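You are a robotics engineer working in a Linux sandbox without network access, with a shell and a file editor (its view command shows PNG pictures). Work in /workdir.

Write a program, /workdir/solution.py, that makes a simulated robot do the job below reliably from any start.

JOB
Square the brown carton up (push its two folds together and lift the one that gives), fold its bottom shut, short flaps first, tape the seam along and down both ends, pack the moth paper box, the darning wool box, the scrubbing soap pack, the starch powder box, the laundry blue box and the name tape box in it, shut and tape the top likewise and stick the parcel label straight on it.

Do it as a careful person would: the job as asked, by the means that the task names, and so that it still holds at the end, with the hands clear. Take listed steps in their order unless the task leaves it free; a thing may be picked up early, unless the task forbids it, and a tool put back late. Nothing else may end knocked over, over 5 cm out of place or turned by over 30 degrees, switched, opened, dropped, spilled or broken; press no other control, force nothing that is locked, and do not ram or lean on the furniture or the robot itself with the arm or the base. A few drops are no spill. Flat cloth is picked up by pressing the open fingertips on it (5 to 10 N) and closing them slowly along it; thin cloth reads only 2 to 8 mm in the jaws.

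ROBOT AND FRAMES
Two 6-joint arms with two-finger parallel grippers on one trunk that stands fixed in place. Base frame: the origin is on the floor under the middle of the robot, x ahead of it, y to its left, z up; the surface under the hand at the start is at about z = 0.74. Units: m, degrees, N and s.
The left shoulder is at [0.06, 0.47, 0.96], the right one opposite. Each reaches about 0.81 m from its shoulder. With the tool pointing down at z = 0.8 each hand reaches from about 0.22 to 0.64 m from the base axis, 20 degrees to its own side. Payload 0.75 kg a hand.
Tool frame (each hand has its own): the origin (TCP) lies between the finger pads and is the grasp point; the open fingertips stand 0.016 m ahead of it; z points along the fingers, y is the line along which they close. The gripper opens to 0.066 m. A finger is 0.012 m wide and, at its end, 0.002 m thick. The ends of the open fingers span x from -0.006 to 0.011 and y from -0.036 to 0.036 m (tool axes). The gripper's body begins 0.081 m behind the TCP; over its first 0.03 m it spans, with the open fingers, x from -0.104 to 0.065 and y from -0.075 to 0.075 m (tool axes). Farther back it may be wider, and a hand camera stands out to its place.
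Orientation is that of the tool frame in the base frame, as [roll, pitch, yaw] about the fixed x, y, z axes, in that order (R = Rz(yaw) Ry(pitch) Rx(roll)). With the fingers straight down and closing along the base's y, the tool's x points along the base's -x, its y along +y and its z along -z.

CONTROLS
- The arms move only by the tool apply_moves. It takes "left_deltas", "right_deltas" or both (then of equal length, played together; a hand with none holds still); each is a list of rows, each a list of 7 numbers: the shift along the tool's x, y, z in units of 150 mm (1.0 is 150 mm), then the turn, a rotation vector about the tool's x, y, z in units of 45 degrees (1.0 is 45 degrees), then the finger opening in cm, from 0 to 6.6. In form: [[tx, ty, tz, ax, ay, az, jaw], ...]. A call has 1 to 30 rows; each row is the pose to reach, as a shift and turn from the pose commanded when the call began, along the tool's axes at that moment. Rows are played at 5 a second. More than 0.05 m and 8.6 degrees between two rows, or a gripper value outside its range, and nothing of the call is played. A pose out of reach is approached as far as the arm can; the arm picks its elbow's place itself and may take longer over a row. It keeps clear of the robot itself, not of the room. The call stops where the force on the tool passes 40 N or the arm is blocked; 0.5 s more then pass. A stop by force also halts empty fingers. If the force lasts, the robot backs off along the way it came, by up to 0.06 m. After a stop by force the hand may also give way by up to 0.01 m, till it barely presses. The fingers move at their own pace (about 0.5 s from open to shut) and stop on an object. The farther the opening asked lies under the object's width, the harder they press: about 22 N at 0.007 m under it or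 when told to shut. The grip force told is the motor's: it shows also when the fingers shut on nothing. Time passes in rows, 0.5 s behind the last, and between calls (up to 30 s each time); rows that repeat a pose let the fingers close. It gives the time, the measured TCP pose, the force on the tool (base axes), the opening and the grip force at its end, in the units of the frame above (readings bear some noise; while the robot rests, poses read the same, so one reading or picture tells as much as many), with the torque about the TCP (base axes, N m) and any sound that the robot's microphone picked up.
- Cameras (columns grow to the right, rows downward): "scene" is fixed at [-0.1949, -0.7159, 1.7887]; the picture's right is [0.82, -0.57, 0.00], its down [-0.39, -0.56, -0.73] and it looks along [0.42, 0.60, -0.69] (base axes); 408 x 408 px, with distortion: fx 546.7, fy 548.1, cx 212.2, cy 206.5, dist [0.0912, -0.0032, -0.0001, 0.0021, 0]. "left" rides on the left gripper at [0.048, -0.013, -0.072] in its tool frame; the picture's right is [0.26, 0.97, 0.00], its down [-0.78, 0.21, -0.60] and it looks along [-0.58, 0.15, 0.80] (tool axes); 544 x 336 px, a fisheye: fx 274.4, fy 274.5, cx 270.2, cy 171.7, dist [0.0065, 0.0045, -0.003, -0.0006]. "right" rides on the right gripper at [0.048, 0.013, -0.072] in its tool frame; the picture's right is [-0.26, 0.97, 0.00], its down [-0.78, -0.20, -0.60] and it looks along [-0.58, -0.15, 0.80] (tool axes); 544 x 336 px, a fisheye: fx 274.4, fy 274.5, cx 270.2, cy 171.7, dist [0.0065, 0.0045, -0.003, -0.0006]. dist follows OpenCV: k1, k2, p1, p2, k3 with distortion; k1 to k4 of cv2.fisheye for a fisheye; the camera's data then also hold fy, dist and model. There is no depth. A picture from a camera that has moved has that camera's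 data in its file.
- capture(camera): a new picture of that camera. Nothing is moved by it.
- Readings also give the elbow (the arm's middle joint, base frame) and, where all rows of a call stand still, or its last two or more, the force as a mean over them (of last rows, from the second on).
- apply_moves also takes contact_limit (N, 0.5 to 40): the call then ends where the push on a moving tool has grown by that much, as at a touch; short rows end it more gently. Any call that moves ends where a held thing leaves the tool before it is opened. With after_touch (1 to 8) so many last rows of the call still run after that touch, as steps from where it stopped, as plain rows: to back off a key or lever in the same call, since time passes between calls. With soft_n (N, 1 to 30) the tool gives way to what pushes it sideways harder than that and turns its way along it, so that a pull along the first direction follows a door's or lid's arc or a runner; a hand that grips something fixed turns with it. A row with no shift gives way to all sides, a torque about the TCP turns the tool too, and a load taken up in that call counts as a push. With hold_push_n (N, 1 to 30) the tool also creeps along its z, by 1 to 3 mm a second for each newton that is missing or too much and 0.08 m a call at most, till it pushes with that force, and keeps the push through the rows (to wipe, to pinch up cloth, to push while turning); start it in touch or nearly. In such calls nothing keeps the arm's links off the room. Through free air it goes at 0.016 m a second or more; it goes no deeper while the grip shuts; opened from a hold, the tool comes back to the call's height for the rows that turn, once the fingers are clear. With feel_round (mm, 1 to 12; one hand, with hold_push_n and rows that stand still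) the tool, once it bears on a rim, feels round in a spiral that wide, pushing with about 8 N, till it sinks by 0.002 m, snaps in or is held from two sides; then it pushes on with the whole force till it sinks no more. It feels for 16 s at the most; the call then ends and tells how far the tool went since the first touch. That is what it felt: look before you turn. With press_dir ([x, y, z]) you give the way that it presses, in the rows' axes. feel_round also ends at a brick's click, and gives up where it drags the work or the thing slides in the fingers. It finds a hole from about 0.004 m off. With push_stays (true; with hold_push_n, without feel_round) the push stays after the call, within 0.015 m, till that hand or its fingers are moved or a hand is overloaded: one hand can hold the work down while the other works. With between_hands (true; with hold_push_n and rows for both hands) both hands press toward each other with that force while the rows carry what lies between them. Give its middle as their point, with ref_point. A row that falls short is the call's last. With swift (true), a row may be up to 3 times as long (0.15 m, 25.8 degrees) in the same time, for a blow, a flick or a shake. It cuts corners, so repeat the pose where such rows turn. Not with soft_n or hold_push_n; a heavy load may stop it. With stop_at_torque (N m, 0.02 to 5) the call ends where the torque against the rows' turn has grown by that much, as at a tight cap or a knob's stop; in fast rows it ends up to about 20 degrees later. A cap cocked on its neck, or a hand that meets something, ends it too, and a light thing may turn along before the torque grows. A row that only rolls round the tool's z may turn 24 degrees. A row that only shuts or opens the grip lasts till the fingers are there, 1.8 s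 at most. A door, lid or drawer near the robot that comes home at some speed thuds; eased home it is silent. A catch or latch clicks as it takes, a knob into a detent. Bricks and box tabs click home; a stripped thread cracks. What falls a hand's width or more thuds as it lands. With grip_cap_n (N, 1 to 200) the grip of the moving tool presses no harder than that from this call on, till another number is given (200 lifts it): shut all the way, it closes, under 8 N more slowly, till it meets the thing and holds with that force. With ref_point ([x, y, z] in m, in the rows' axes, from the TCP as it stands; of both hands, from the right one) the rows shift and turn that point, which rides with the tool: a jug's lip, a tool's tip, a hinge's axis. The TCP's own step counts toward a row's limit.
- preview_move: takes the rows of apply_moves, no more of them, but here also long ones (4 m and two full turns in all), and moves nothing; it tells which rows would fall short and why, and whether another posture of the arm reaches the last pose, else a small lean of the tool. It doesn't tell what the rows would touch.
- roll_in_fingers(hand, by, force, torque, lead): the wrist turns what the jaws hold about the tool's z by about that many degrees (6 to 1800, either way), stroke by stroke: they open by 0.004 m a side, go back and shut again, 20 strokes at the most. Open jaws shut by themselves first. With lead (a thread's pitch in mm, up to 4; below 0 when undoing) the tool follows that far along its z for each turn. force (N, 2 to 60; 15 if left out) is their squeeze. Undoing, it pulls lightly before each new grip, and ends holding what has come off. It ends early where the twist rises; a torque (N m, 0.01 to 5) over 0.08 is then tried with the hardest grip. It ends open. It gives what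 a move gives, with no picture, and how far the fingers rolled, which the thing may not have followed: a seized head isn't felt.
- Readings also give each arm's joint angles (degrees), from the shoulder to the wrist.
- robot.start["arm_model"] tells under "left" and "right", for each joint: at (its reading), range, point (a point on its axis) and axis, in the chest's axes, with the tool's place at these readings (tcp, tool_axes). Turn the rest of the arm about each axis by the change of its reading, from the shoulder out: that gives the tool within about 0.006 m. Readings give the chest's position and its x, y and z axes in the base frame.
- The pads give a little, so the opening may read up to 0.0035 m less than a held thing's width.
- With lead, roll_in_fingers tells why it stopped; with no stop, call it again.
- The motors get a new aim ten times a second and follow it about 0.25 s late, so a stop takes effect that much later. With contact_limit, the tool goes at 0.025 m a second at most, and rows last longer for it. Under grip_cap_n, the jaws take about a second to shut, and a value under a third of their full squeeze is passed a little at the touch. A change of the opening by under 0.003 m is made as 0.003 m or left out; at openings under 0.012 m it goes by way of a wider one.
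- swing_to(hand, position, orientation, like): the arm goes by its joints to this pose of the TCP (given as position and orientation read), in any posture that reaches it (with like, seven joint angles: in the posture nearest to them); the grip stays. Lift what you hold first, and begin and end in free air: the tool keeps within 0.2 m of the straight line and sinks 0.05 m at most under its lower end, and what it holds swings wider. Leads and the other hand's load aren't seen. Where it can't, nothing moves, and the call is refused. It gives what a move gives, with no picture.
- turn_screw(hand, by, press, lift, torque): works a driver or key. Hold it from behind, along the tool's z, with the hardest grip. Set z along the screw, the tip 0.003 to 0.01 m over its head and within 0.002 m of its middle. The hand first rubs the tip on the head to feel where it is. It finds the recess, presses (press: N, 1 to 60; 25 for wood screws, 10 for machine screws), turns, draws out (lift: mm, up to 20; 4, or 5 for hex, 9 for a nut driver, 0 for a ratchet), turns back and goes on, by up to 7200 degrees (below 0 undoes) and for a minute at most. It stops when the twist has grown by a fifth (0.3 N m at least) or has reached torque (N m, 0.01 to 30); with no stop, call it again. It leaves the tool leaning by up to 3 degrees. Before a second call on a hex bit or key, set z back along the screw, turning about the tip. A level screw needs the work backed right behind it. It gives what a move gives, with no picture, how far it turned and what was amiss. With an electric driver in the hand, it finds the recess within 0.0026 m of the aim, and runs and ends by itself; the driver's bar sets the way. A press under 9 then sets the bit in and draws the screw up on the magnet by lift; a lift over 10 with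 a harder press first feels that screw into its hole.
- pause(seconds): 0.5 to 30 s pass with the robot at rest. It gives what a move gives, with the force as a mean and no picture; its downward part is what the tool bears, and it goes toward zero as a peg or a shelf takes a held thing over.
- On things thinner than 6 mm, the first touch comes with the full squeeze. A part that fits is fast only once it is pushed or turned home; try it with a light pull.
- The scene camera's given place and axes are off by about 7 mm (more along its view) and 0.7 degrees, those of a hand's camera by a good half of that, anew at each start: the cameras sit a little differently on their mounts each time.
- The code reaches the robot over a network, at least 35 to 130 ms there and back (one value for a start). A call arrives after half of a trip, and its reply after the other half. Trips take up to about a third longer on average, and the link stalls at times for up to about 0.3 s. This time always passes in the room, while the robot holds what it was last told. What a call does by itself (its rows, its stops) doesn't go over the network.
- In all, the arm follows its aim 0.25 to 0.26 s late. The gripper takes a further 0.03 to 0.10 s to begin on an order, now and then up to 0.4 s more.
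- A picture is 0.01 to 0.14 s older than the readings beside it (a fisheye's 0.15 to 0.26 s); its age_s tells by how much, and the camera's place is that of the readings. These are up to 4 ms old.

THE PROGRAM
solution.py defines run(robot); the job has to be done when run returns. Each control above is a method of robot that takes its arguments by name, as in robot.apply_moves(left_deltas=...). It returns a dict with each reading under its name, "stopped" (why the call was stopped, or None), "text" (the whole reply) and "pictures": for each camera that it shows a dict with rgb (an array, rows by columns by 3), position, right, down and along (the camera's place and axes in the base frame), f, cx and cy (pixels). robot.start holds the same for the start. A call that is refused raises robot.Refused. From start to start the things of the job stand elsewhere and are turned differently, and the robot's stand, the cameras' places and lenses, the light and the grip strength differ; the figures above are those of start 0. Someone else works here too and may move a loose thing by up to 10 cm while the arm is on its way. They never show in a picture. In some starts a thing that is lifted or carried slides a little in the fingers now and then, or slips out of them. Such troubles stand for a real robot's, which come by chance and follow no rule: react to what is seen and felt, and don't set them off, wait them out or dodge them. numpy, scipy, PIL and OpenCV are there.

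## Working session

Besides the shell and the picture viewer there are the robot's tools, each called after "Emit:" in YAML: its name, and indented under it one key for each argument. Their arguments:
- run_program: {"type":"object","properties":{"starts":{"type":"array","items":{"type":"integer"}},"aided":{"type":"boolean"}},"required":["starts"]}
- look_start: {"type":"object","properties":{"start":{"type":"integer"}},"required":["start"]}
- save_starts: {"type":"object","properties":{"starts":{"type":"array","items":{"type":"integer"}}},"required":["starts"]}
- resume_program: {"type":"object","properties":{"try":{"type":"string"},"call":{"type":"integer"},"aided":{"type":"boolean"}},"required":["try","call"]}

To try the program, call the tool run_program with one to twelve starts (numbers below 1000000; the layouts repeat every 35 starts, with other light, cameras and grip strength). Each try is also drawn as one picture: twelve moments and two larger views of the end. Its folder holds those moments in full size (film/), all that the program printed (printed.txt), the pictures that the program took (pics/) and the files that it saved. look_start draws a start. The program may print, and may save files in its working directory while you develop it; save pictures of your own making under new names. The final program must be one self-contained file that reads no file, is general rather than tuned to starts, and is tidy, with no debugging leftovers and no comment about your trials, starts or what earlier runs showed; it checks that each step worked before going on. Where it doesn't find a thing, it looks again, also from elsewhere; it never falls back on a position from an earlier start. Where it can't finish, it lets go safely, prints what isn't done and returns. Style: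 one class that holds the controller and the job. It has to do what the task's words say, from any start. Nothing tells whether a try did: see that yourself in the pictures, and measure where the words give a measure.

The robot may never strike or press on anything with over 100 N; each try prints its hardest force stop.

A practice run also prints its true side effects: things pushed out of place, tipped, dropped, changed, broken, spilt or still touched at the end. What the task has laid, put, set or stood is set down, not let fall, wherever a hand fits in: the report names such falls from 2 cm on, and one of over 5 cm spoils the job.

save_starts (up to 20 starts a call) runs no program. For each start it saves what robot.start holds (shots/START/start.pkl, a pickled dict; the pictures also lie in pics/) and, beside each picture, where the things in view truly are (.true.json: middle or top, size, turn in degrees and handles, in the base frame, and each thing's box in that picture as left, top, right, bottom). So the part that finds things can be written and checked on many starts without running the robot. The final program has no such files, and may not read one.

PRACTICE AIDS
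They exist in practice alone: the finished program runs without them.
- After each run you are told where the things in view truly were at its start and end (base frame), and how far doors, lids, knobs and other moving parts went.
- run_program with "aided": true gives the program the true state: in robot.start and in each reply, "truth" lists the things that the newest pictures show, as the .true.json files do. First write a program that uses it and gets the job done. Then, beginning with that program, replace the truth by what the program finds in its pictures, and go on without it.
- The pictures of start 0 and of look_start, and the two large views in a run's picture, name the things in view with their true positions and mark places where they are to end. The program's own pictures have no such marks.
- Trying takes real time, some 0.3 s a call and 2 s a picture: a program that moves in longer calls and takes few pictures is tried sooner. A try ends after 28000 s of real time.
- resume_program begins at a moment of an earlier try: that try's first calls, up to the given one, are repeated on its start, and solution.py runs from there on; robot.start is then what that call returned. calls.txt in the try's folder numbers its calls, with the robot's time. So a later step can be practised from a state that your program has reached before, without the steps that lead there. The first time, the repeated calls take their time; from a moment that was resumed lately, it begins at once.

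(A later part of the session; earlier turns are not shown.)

View /workdir/tmp/m.png

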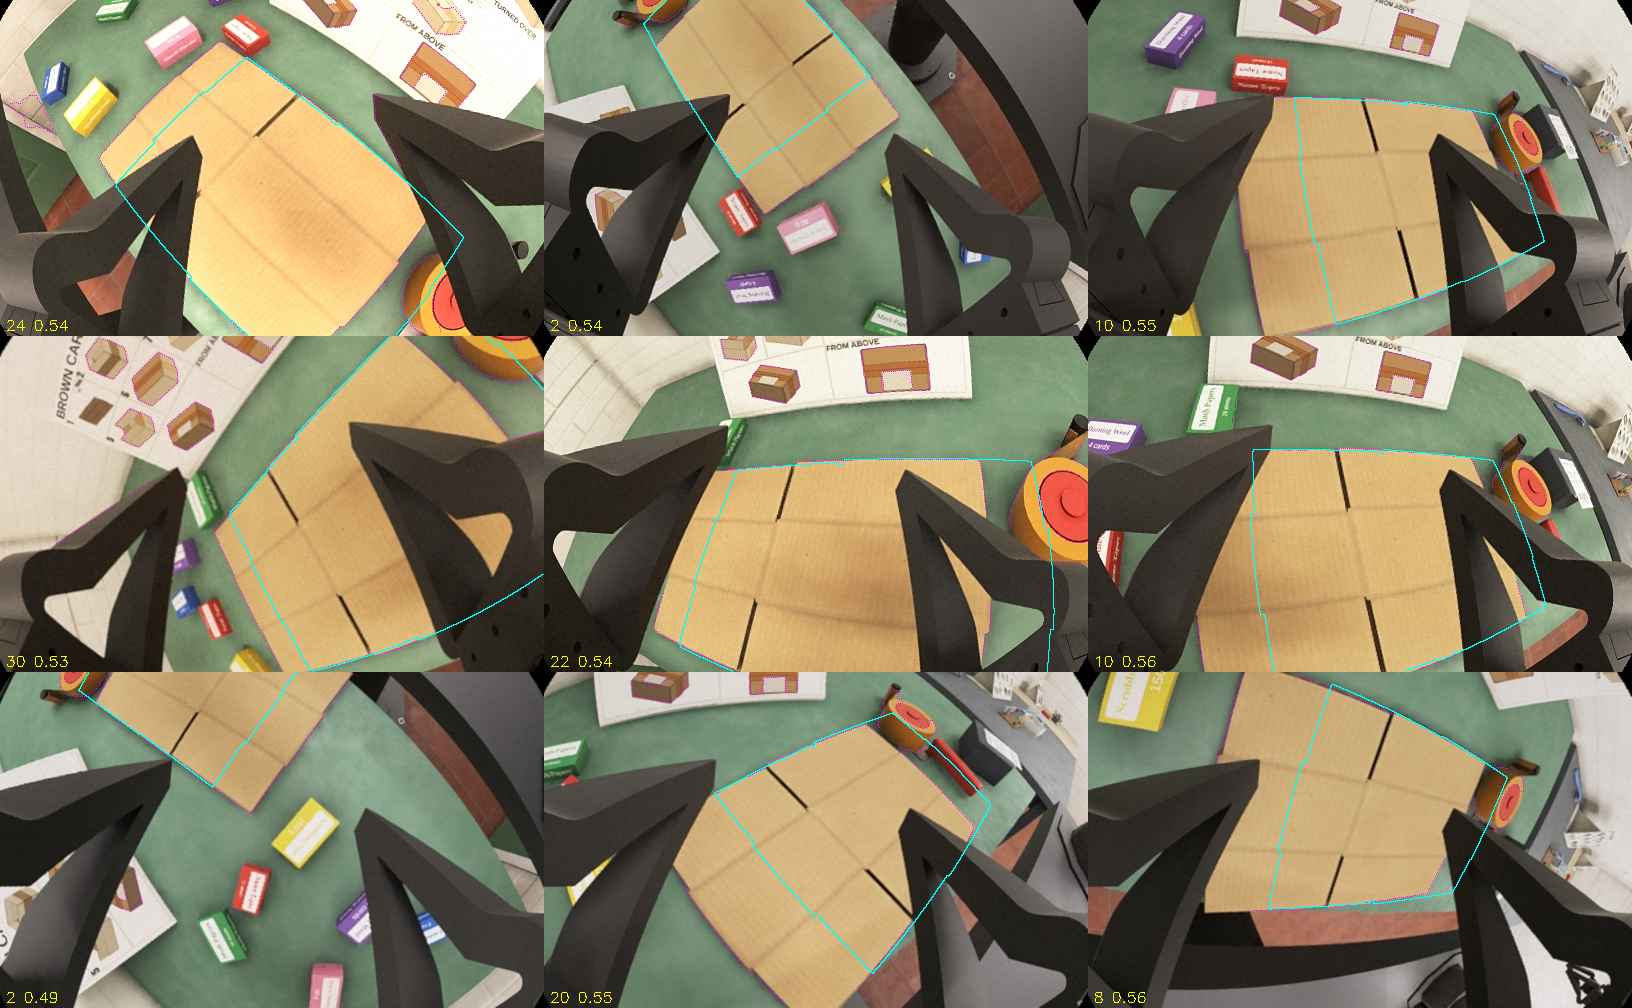

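```bash
cd /workdir && ls && wc -l src/*.py && cat src/00_head.py src/10_arm.py src/20_camera.py
```

```text
dev
pics
runs
shots
solution.py
src
start0
tmp
   112 src/00_head.py
   163 src/10_arm.py
   217 src/20_camera.py
   128 src/30_models.py
   148 src/35_poses.py
   253 src/40_control.py
   185 src/50_sight.py
   291 src/60_job.py
   211 src/62_square.py
   176 src/64_seal.py
   169 src/66_pack.py
     4 src/90_run.py
  2057 total
"""Square up, tape, pack, shut and label a carton with two arms."""
import itertools
import re
from collections import namedtuple
from functools import partial
from types import SimpleNamespace

import cv2
import numpy as np
from scipy.spatial.distance import cdist
from scipy.spatial.transform import Rotation

HANDS = ("left", "right")
OTHER = {"left": "right", "right": "left"}
X, Y, UP = np.eye(3)
ZERO = np.zeros(3)
TABLE, BOARD_TOP = 0.74, 1.07

# A waypoint: TCP position, tool axes, opening (cm) and wanted push (N). None keeps the last value.
Aim = namedtuple("Aim", "p R jaw push", defaults=(None, None, None, None))


class Failed(Exception):
    """A step of the job did not work."""


# ---------------------------------------------------------------- geometry

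def vec(*values):
    return np.array(values, float)


def unit(v):
    return np.asarray(v, float) / np.linalg.norm(v)


def turn(axis, degrees):
    return cv2.Rodrigues(unit(axis) * np.radians(degrees))[0]


def rx(degrees):
    return turn((1, 0, 0), degrees)


def ry(degrees):
    return turn((0, 1, 0), degrees)


def rz(degrees):
    return turn((0, 0, 1), degrees)


def rotvec(R):
    """Rotation vector in degrees."""
    return np.degrees(Rotation.from_matrix(R).as_rotvec())


def from_rotvec(degrees):
    return cv2.Rodrigues(np.radians(np.asarray(degrees, float)))[0]


def axes(z, y):
    """Tool axes with the fingers along z, closing as nearly as possible along y."""
    z = unit(z)
    y = unit(y - z * np.dot(y, z))
    return np.column_stack([np.cross(y, z), y, z])


def sind(degrees):
    return np.sin(np.radians(degrees))


def cosd(degrees):
    return np.cos(np.radians(degrees))


def wrap(degrees, period=360):
    return (degrees + period / 2) % period - period / 2


def heading(v):
    return np.degrees(np.arctan2(v[1], v[0]))


def aim(point, R, offset, jaw=None, push=None):
    """The waypoint that puts the tool's point `offset` at `point`."""
    return Aim(point - R @ np.asarray(offset, float), R, jaw, push)


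def placed(path, x, y, yaw):
    """Waypoints given in the frame of a thing that stands on the table, in the base frame."""
    if not isinstance(path, Aim):
        return [placed(point, x, y, yaw) for point in path]
    R = rz(yaw)
    return Aim(R @ path.p + (x, y, TABLE), R @ path.R, path.jaw, R @ (ZERO if path.push is None else path.push))


def raised(point, height, jaw=None):
    return point._replace(p=point.p + height * UP, jaw=point.jaw if jaw is None else jaw)


def pair(stages):
    """The two hands' paths from stages that hold a waypoint for each."""
    return [list(path) for path in zip(*stages)]


def leaning(degrees):
    """Tool axes with the fingers down and toward +x, the hand's camera on the +x side."""
    return axes(vec(sind(degrees), 0, -cosd(degrees)), -Y)
< truncated lines 205-283 >
...nt angles to begin it with; the wrist bent forward is preferred."""
    options = []
    for q in postures(hand, path[0].p, path[0].R):
        options.append((ease(hand, q, path), q))
        if options[-1][0] > 0.8:
            break
    return max(options, key=lambda option: option[0] + 0.1 * (option[1][4] > 0))


def yielding(hand, q, force, offset=(0, 0, 0)):
    """How far the joints give, in degrees, to a force on the tool's point `offset`."""
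    p, R, elbow, wrist, hinges = links(hand, q)
    levers = p + R @ np.asarray(offset, float) - np.array([SHOULDER[hand]] * 2 + [elbow] + [wrist] * 3)
    return np.degrees(np.cross(hinges, levers) @ force / JOINT_STIFFNESS)


def sag(hand, q):
    """How far the joints give, in degrees, to the arm's own weight."""
    _, R, elbow, wrist, hinges = links(hand, q)
    shoulder, z = SHOULDER[hand], R[:, 2]
    levers = np.array([UP, 0.86 * (elbow - shoulder) + 2.06 * (wrist - shoulder) + 0.25 * z,
                       1.74 * (wrist - elbow), 0.5 * z, 0.37 * z, UP])
    return np.einsum("ij,ij->i", hinges, np.cross(levers, -UP))


# Points of the hand in its tool frame: the tip of the shut fingers, one finger's outside, and the rest.
TIP, TIP_EDGE = vec(0.0025, 0, 0.016), vec(-0.003, 0, 0.016)
FINGER = np.array([(x, y, z) for xs, y, z in (((-0.003, 0.008), 0.002, 0.016), ((-0.013, 0.015), 0.015, -0.015),
                                              ((-0.022, 0.025), 0.024, -0.04)) for x in xs])
PALM = np.array([(x, y, z) for x in (-0.034, 0.019) for y in (-0.075, 0, 0.075) for z in (-0.072, -0.105)]
                + [(x, y, z) for x, zs in ((-0.104, (-0.087, -0.13)), (0.065, (-0.065, -0.1)))
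                   for y in (-0.025, 0.025) for z in zs]
                + [(x, y, z) for x in (-0.03, 0.03) for y in (-0.035, 0.035) for z in (-0.16, -0.23)])
NOTHING = np.zeros((0, 3))
READY = vec(0, -25, 110)
ASIDE = vec(0, -30, 115, 0, 85, 0)
JOINT_SWEEP = vec(1, 1, 1, 0.5, 0.5, 0.25)


def body(hand, q, jaw, held=NOTHING):
    """Points on the underside of the forearm (the first six), on the hand and on what it holds."""
    p, R, elbow, wrist, _ = links(hand, q)
    finger = FINGER + (0, jaw / 200, 0)
    return np.vstack([elbow + np.arange(6)[:, None] * (wrist - elbow) / 5 - 0.035 * UP,
                      p + np.vstack([finger, finger * (1, -1, 1), PALM, held]) @ R.T])


def clearances(hand, points, blocks):
    """How far an arm's points stay from its own shoulder and from each block."""
    return np.array([np.linalg.norm(points[6:] - SHOULDER[hand], axis=1).min() - 0.11,
                     *(block.distances(points).min() for block in blocks)])


def merit(hand, path, blocks):
    """How well an arm follows a path among blocks: 1 is with ease, below 0 it cannot."""
    if max(stretch(hand, point.p, point.R) for point in path) > REACH:
        return -1
    least, q = posture(hand, path)
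    for point in path if least > 0 else []:
        q = nearest(hand, q, point.p, point.R)
        least = min(least, clearances(hand, body(hand, q, point.jaw or 0), blocks).min() / 0.008)
    return least


def sweep(change):
    """A measure of how far a change of the joints moves the hand."""
    return np.abs(change * JOINT_SWEEP).max(axis=-1)


class Block(namedtuple("Block", "centre yaw size top")):
    """An upright block that stands for a thing or for a place."""

    @property
    def pose(self):
        return self.centre[0], self.centre[1], self.yaw

    def distances(self, points):
        cos, sin = cosd(self.yaw), sind(self.yaw)
        flat = np.abs((points[:, :2] - self.centre[:2]) @ ((cos, -sin), (sin, cos))) - np.divide(self.size, 2)
        outside = np.column_stack([flat, points[:, 2] - self.top])
        return np.linalg.norm(np.maximum(outside, 0), axis=1) + np.minimum(outside.max(axis=1), 0)

    def footprint(self):
        along, across = np.meshgrid(*(np.linspace(-size / 2, size / 2, 2 + int(size / 0.025)) for size in self.size))
        return np.column_stack([along.ravel(), across.ravel(), 0 * along.ravel()]) @ rz(self.yaw).T + (*self.centre[:2], 0)

    def gap(self, other):
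        return other.distances(self.footprint()).min()


# ---------------------------------------------------------------- hand cameras

# How far an arm may truly be from its readings: six joints (degrees), its camera's place (mm) and axes (degrees).
FAULT_SPREAD = vec(2, 0.7, 1, 4, 2.5, 3, 3, 3, 3, 0.3, 0.3, 0.3)
GRID = np.s_[2::4, 2::4]


def grown(mask, size):
    return cv2.dilate(mask.astype(np.uint8), np.ones((size, size), np.uint8)) > 0


def shrunk(mask, size):
    return ~grown(~mask, size)


def opened(mask, size):
    """The mask without its thin parts."""
    return mask & grown(shrunk(mask, size + 1), size + 3)


def hulls(mask):
    """The mask with each of its patches filled out to its convex hull."""
    filled = np.zeros(mask.shape, np.uint8)
    for contour in cv2.findContours(mask.astype(np.uint8), cv2.RETR_EXTERNAL, cv2.CHAIN_APPROX_SIMPLE)[0]:
        hull = cv2.convexHull(contour)
        cv2.fillPoly(filled, [hull if cv2.contourArea(hull) < 3 * cv2.contourArea(contour) else contour], 1)
    return filled > 0


def colours(rgb):
    """Masks of the things' colours, and of the dark grey of the robot, which may hide them."""
    h, s, v = cv2.split(cv2.cvtColor(cv2.GaussianBlur(rgb.astype(np.float32) / 255, (3, 3), 0.7), cv2.COLOR_RGB2HSV))

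    def tone(first, last, saturation, value=0.2):
        return ((h - first) % 360 < (last - first) % 360) & (s > saturation) & (v > value)

    green, white, red = tone(80, 180, 0.09), (s < 0.16) & (v > 0.62), tone(350, 14, 0.45)
    vivid = green & (s > (np.median(s[green]) if green.any() else 0.2) + 0.11)
    printed = {"green": vivid, "purple": tone(245, 300, 0.2), "blue": tone(195, 240, 0.3), "red": red,
               "yellow": tone(42, 80, 0.65) | tone(47, 80, 0.52) | tone(56, 80, 0.38), "pink": tone(315, 2, 0.17, 0.3) & ~red}
    _, panels, stats, _ = cv2.connectedComponentsWithStats(np.uint8((white | (s < 0.3) & (v > 0.7)) & ~green), connectivity=4)
    masks = {"table": green & ~vivid, "white": white & ~green, "saturation": s, "gun": hulls(red),
             "grey": grown(shrunk((v < 0.56) & ((s < 0.27) | (s * v < 0.09)) & ~green | (v < 0.15), 5), 5)}
    dark = (v < 0.2) & ~tone(80, 180, 0.09, 0.13)
    for name, mask in printed.items():
        core = shrunk(mask, 3)
        touching = np.bincount(panels[grown(core, 7)], minlength=len(stats))
        own = touching > 1.2 * np.sqrt(stats[:, cv2.CC_STAT_AREA])
        masks[name] = hulls(mask | (panels > 0) & own[panels] | dark & grown(core, 11))
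    masks["carton"] = opened(tone(24, 60, 0.24, 0.22) & ~masks["yellow"], 4)
    masks["grey"] |= grown(shrunk(tone(20, 75, 0.2, 0) & (v <= 0.24), 3), 3)
    return masks


def view_of(hand, q, picture):
    """A picture with its camera's place in the tool frame; q are the joint angles as they read."""
    p, R = forward(hand, q)
    camera = Rotation.from_matrix(np.column_stack([picture[key] for key in ("right", "down", "along")])).as_matrix()
    view = SimpleNamespace(hand=hand, q=q, eye=R.T @ (picture["position"] - p), mount=R.T @ camera, patches={},
                           lens=np.array([[picture["f"], 0, picture["cx"]], [0, picture["fy"], picture["cy"]], [0, 0, 1]]),
                           dist=np.asarray(picture["dist"], float), masks=colours(picture["rgb"]))
    rows, columns = np.indices(picture["rgb"].shape[:2])
    view.rays = rays(view, np.stack([columns[GRID], rows[GRID]], axis=-1))
    return view


def place(view, fault):
    """Set the true place and axes of the view's camera."""
    p, R = forward(view.hand, view.q + fault[:6])
    view.origin, view.axes = p + R @ (view.eye + fault[6:9] / 1000), R @ from_rotvec(fault[9:]) @ view.mount
    return view


def rays(view, pixels):
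    """Directions of pixels in the camera's axes."""
    flat = cv2.fisheye.undistortPoints(np.asarray(pixels, float).reshape(-1, 1, 2), view.lens, view.dist)[:, 0]
    directions = np.column_stack([flat, np.ones(len(flat))])
    return directions / np.linalg.norm(directions, axis=1, keepdims=True)


def project(view, points):
    """Pixels of points given in the base frame."""
    x, y, z = np.moveaxis((np.asarray(points) - view.origin) @ view.axes, -1, 0)
    radius = np.hypot(x, y) + 1e-12
    angle = np.minimum(np.arctan2(radius, z), 1.5)
    scale = angle * np.polyval([*view.dist[::-1], 1], angle ** 2) / radius
    return np.stack([x * scale, y * scale], axis=-1) * np.diag(view.lens)[:2] + view.lens[:2, 2]


def shows(view, colour, points):
    """How much of a colour the points show, and which of them can be seen at all."""
    column, row = np.moveaxis(np.rint(project(view, points)).astype(int), -1, 0)
    height, width = view.masks[colour].shape
    inside = (column >= 0) & (column < width) & (row >= 0) & (row < height)
    column, row = column * inside, row * inside
    return inside * view.masks[colour][row, column], inside & ~view.masks["grey"][row, column]


def patches(view, colour):
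    """A colour's patches: their areas and middles, the grid cells they fill and the rays along their borders.

    Borders are left out where the robot or the picture's edge cuts a patch off."""
    if colour not in view.patches:
        mask = shrunk(grown(view.masks[colour], 3), 3).astype(np.uint8)
        cut = np.pad(grown(view.masks["grey"] & (colour != "white"), 7)[3:-3, 3:-3], 3, constant_values=True)
        found, filled = SimpleNamespace(middles=[], border=NOTHING), np.zeros_like(mask)
        hollow = colour == "carton"
        for contour in cv2.findContours(mask, cv2.RETR_LIST if hollow else cv2.RETR_EXTERNAL, cv2.CHAIN_APPROX_NONE)[0]:
            area, contour = cv2.contourArea(contour), contour[:, 0]
            if area > (600 if hollow else 50):
                along = np.roll(contour, -2, axis=0) - np.roll(contour, 2, axis=0)
                outward = along[:, ::-1] * (-1, 1) / (np.linalg.norm(along, axis=1, keepdims=True) + 1e-9)
                border = rays(view, contour + 0.45 * outward)
                found.middles.append((area, unit(border.mean(axis=0))))
                found.border = np.vstack([found.border, border[~cut[contour[:, 1], contour[:, 0]]][::2]])
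                cv2.drawContours(filled, [contour], 0, 1, cv2.FILLED)
        found.cells = (filled & mask if hollow else filled)[GRID].ravel() > 0
        view.patches[colour] = found
    return view.patches[colour]


def beyond(view, solids, directions):
    """How many pixels the rays pass outside the silhouette of some convex solids; negative inside."""
    distances = []
    for corners in solids:
        corners = (corners - view.origin) @ view.axes
        middle = unit(corners.mean(axis=0))
        flat = corners[:, :2] - np.outer(corners @ middle, middle[:2])
        hull = corners[cv2.convexHull(np.float32(flat / np.maximum(corners @ middle, 1e-3)[:, None]), returnPoints=False)[:, 0]]
        planes = np.cross(hull, np.roll(hull, -1, axis=0))
        planes /= np.linalg.norm(planes, axis=1, keepdims=True) * -np.sign(planes.sum(axis=0) @ middle) + 1e-15
        distances.append((directions @ planes.T).max(axis=1))
    return np.min(distances, axis=0) * view.lens[0, 0]


def adjust(residuals, start, spread, scales):
    """Robust least squares on pixel residuals, held near `start` by the given spreads."""
    x = np.array(start, float)
    for scale in scales:
        now = residuals(x)
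        slopes = np.column_stack([(residuals(x + step) - now) / 0.01 for step in np.diag(0.01 * spread)])
        weighted = slopes.T * (0.1 / scale ** 2 / (1 + (now / (2 * scale)) ** 2) ** 2)
        x -= spread * np.linalg.solve(weighted @ slopes + np.eye(len(x)), weighted @ now + (x - start) / spread)
    return x


def agreement(views, colour, solids):
    """From 0 to 1: how well a colour fills the silhouette of the solids, and no more."""
    inside, around = [], []
    for view in views:
        cells, distances = patches(view, colour).cells, beyond(view, solids, view.rays)
        hidden = view.masks["grey"][GRID].ravel() & (colour != "white")
        inside.append(cells[(distances < -1.5) & ~hidden])
        around.append(cells[(distances > 1.5) & (distances < 7) & ~hidden])
    inside, around = np.concatenate(inside), np.concatenate(around)
    return inside.sum() / (len(inside) + 1) * (~around).sum() / (len(around) + 1)


def fit(views, colour, shape, starts, spread, enough=0.9):
    """The best agreement and the values for which `shape` gives it, tried from several starts."""
    best = -1, None
    for x in starts:
        for gate, scales in ((45, (24, 16, 12, 8)), (20, (8, 4, 4)), (7, (2, 2, 1, 1))):
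            solids, borders = shape(x), [patches(view, colour).border for view in views]
            borders = [border[np.abs(beyond(view, solids, border)) < gate] for view, border in zip(views, borders)]

            def residuals(values):
                moved = shape(values)
                return np.concatenate([beyond(view, moved, border) for view, border in zip(views, borders)])

            x = adjust(residuals, x, spread, scales)
        best = max(best, (agreement(views, colour, shape(x)), x), key=lambda pair: pair[0])
        if best[0] > enough:
            break
    return best


def spots(views, colour, height, count=3):
    """Where on the table the largest patches of a colour lie, taken at some height above it."""
    found = []
    for view in views:
        for area, middle in patches(view, colour).middles:
            ray = view.axes @ middle
            reach = (TABLE + height - view.origin[2]) / min(ray[2], -1e-3)
            x, y, _ = view.origin + reach * ray
            if 0.2 < x < 0.8 and abs(y) < 0.85:
                found.append((area * min(reach, 0.5) ** 2, x, y))
    return [(x, y) for _, x, y in sorted(found, reverse=True)[:count]]


MAP = np.stack(np.meshgrid(np.arange(0.1, 0.95, 0.005), np.arange(-0.9, 0.9, 0.005), [TABLE], indexing="ij"), -1)[:, :, 0]


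def chart(views, colour):
    """For each cell of the table's plane, the share of the views that see a colour there."""
    hits, seen = np.sum([shows(view, colour, MAP) for view in views], axis=0)
    return hits / np.maximum(seen, 1)


def on_map(mask, points):
    """What a mask over the map holds at these points."""
    cells = np.rint((points[:, :2] - MAP[0, 0, :2]) / 0.005).astype(int)
    inside = ((cells >= 0) & (cells < mask.shape)).all(axis=1)
    return inside * mask[tuple(cells.T * inside)]


def under(block, margin=0.0):
    """The cells of the map that a block covers."""
    return block.distances(MAP.reshape(-1, 3)).reshape(MAP.shape[:2]) < margin


def largest(mask):
    """The points of the map in its largest connected patch."""
    _, labels, stats, _ = cv2.connectedComponentsWithStats(mask.astype(np.uint8))
    return MAP[labels == 1 + stats[1:, cv2.CC_STAT_AREA].argmax()] if mask.any() else NOTHING
```

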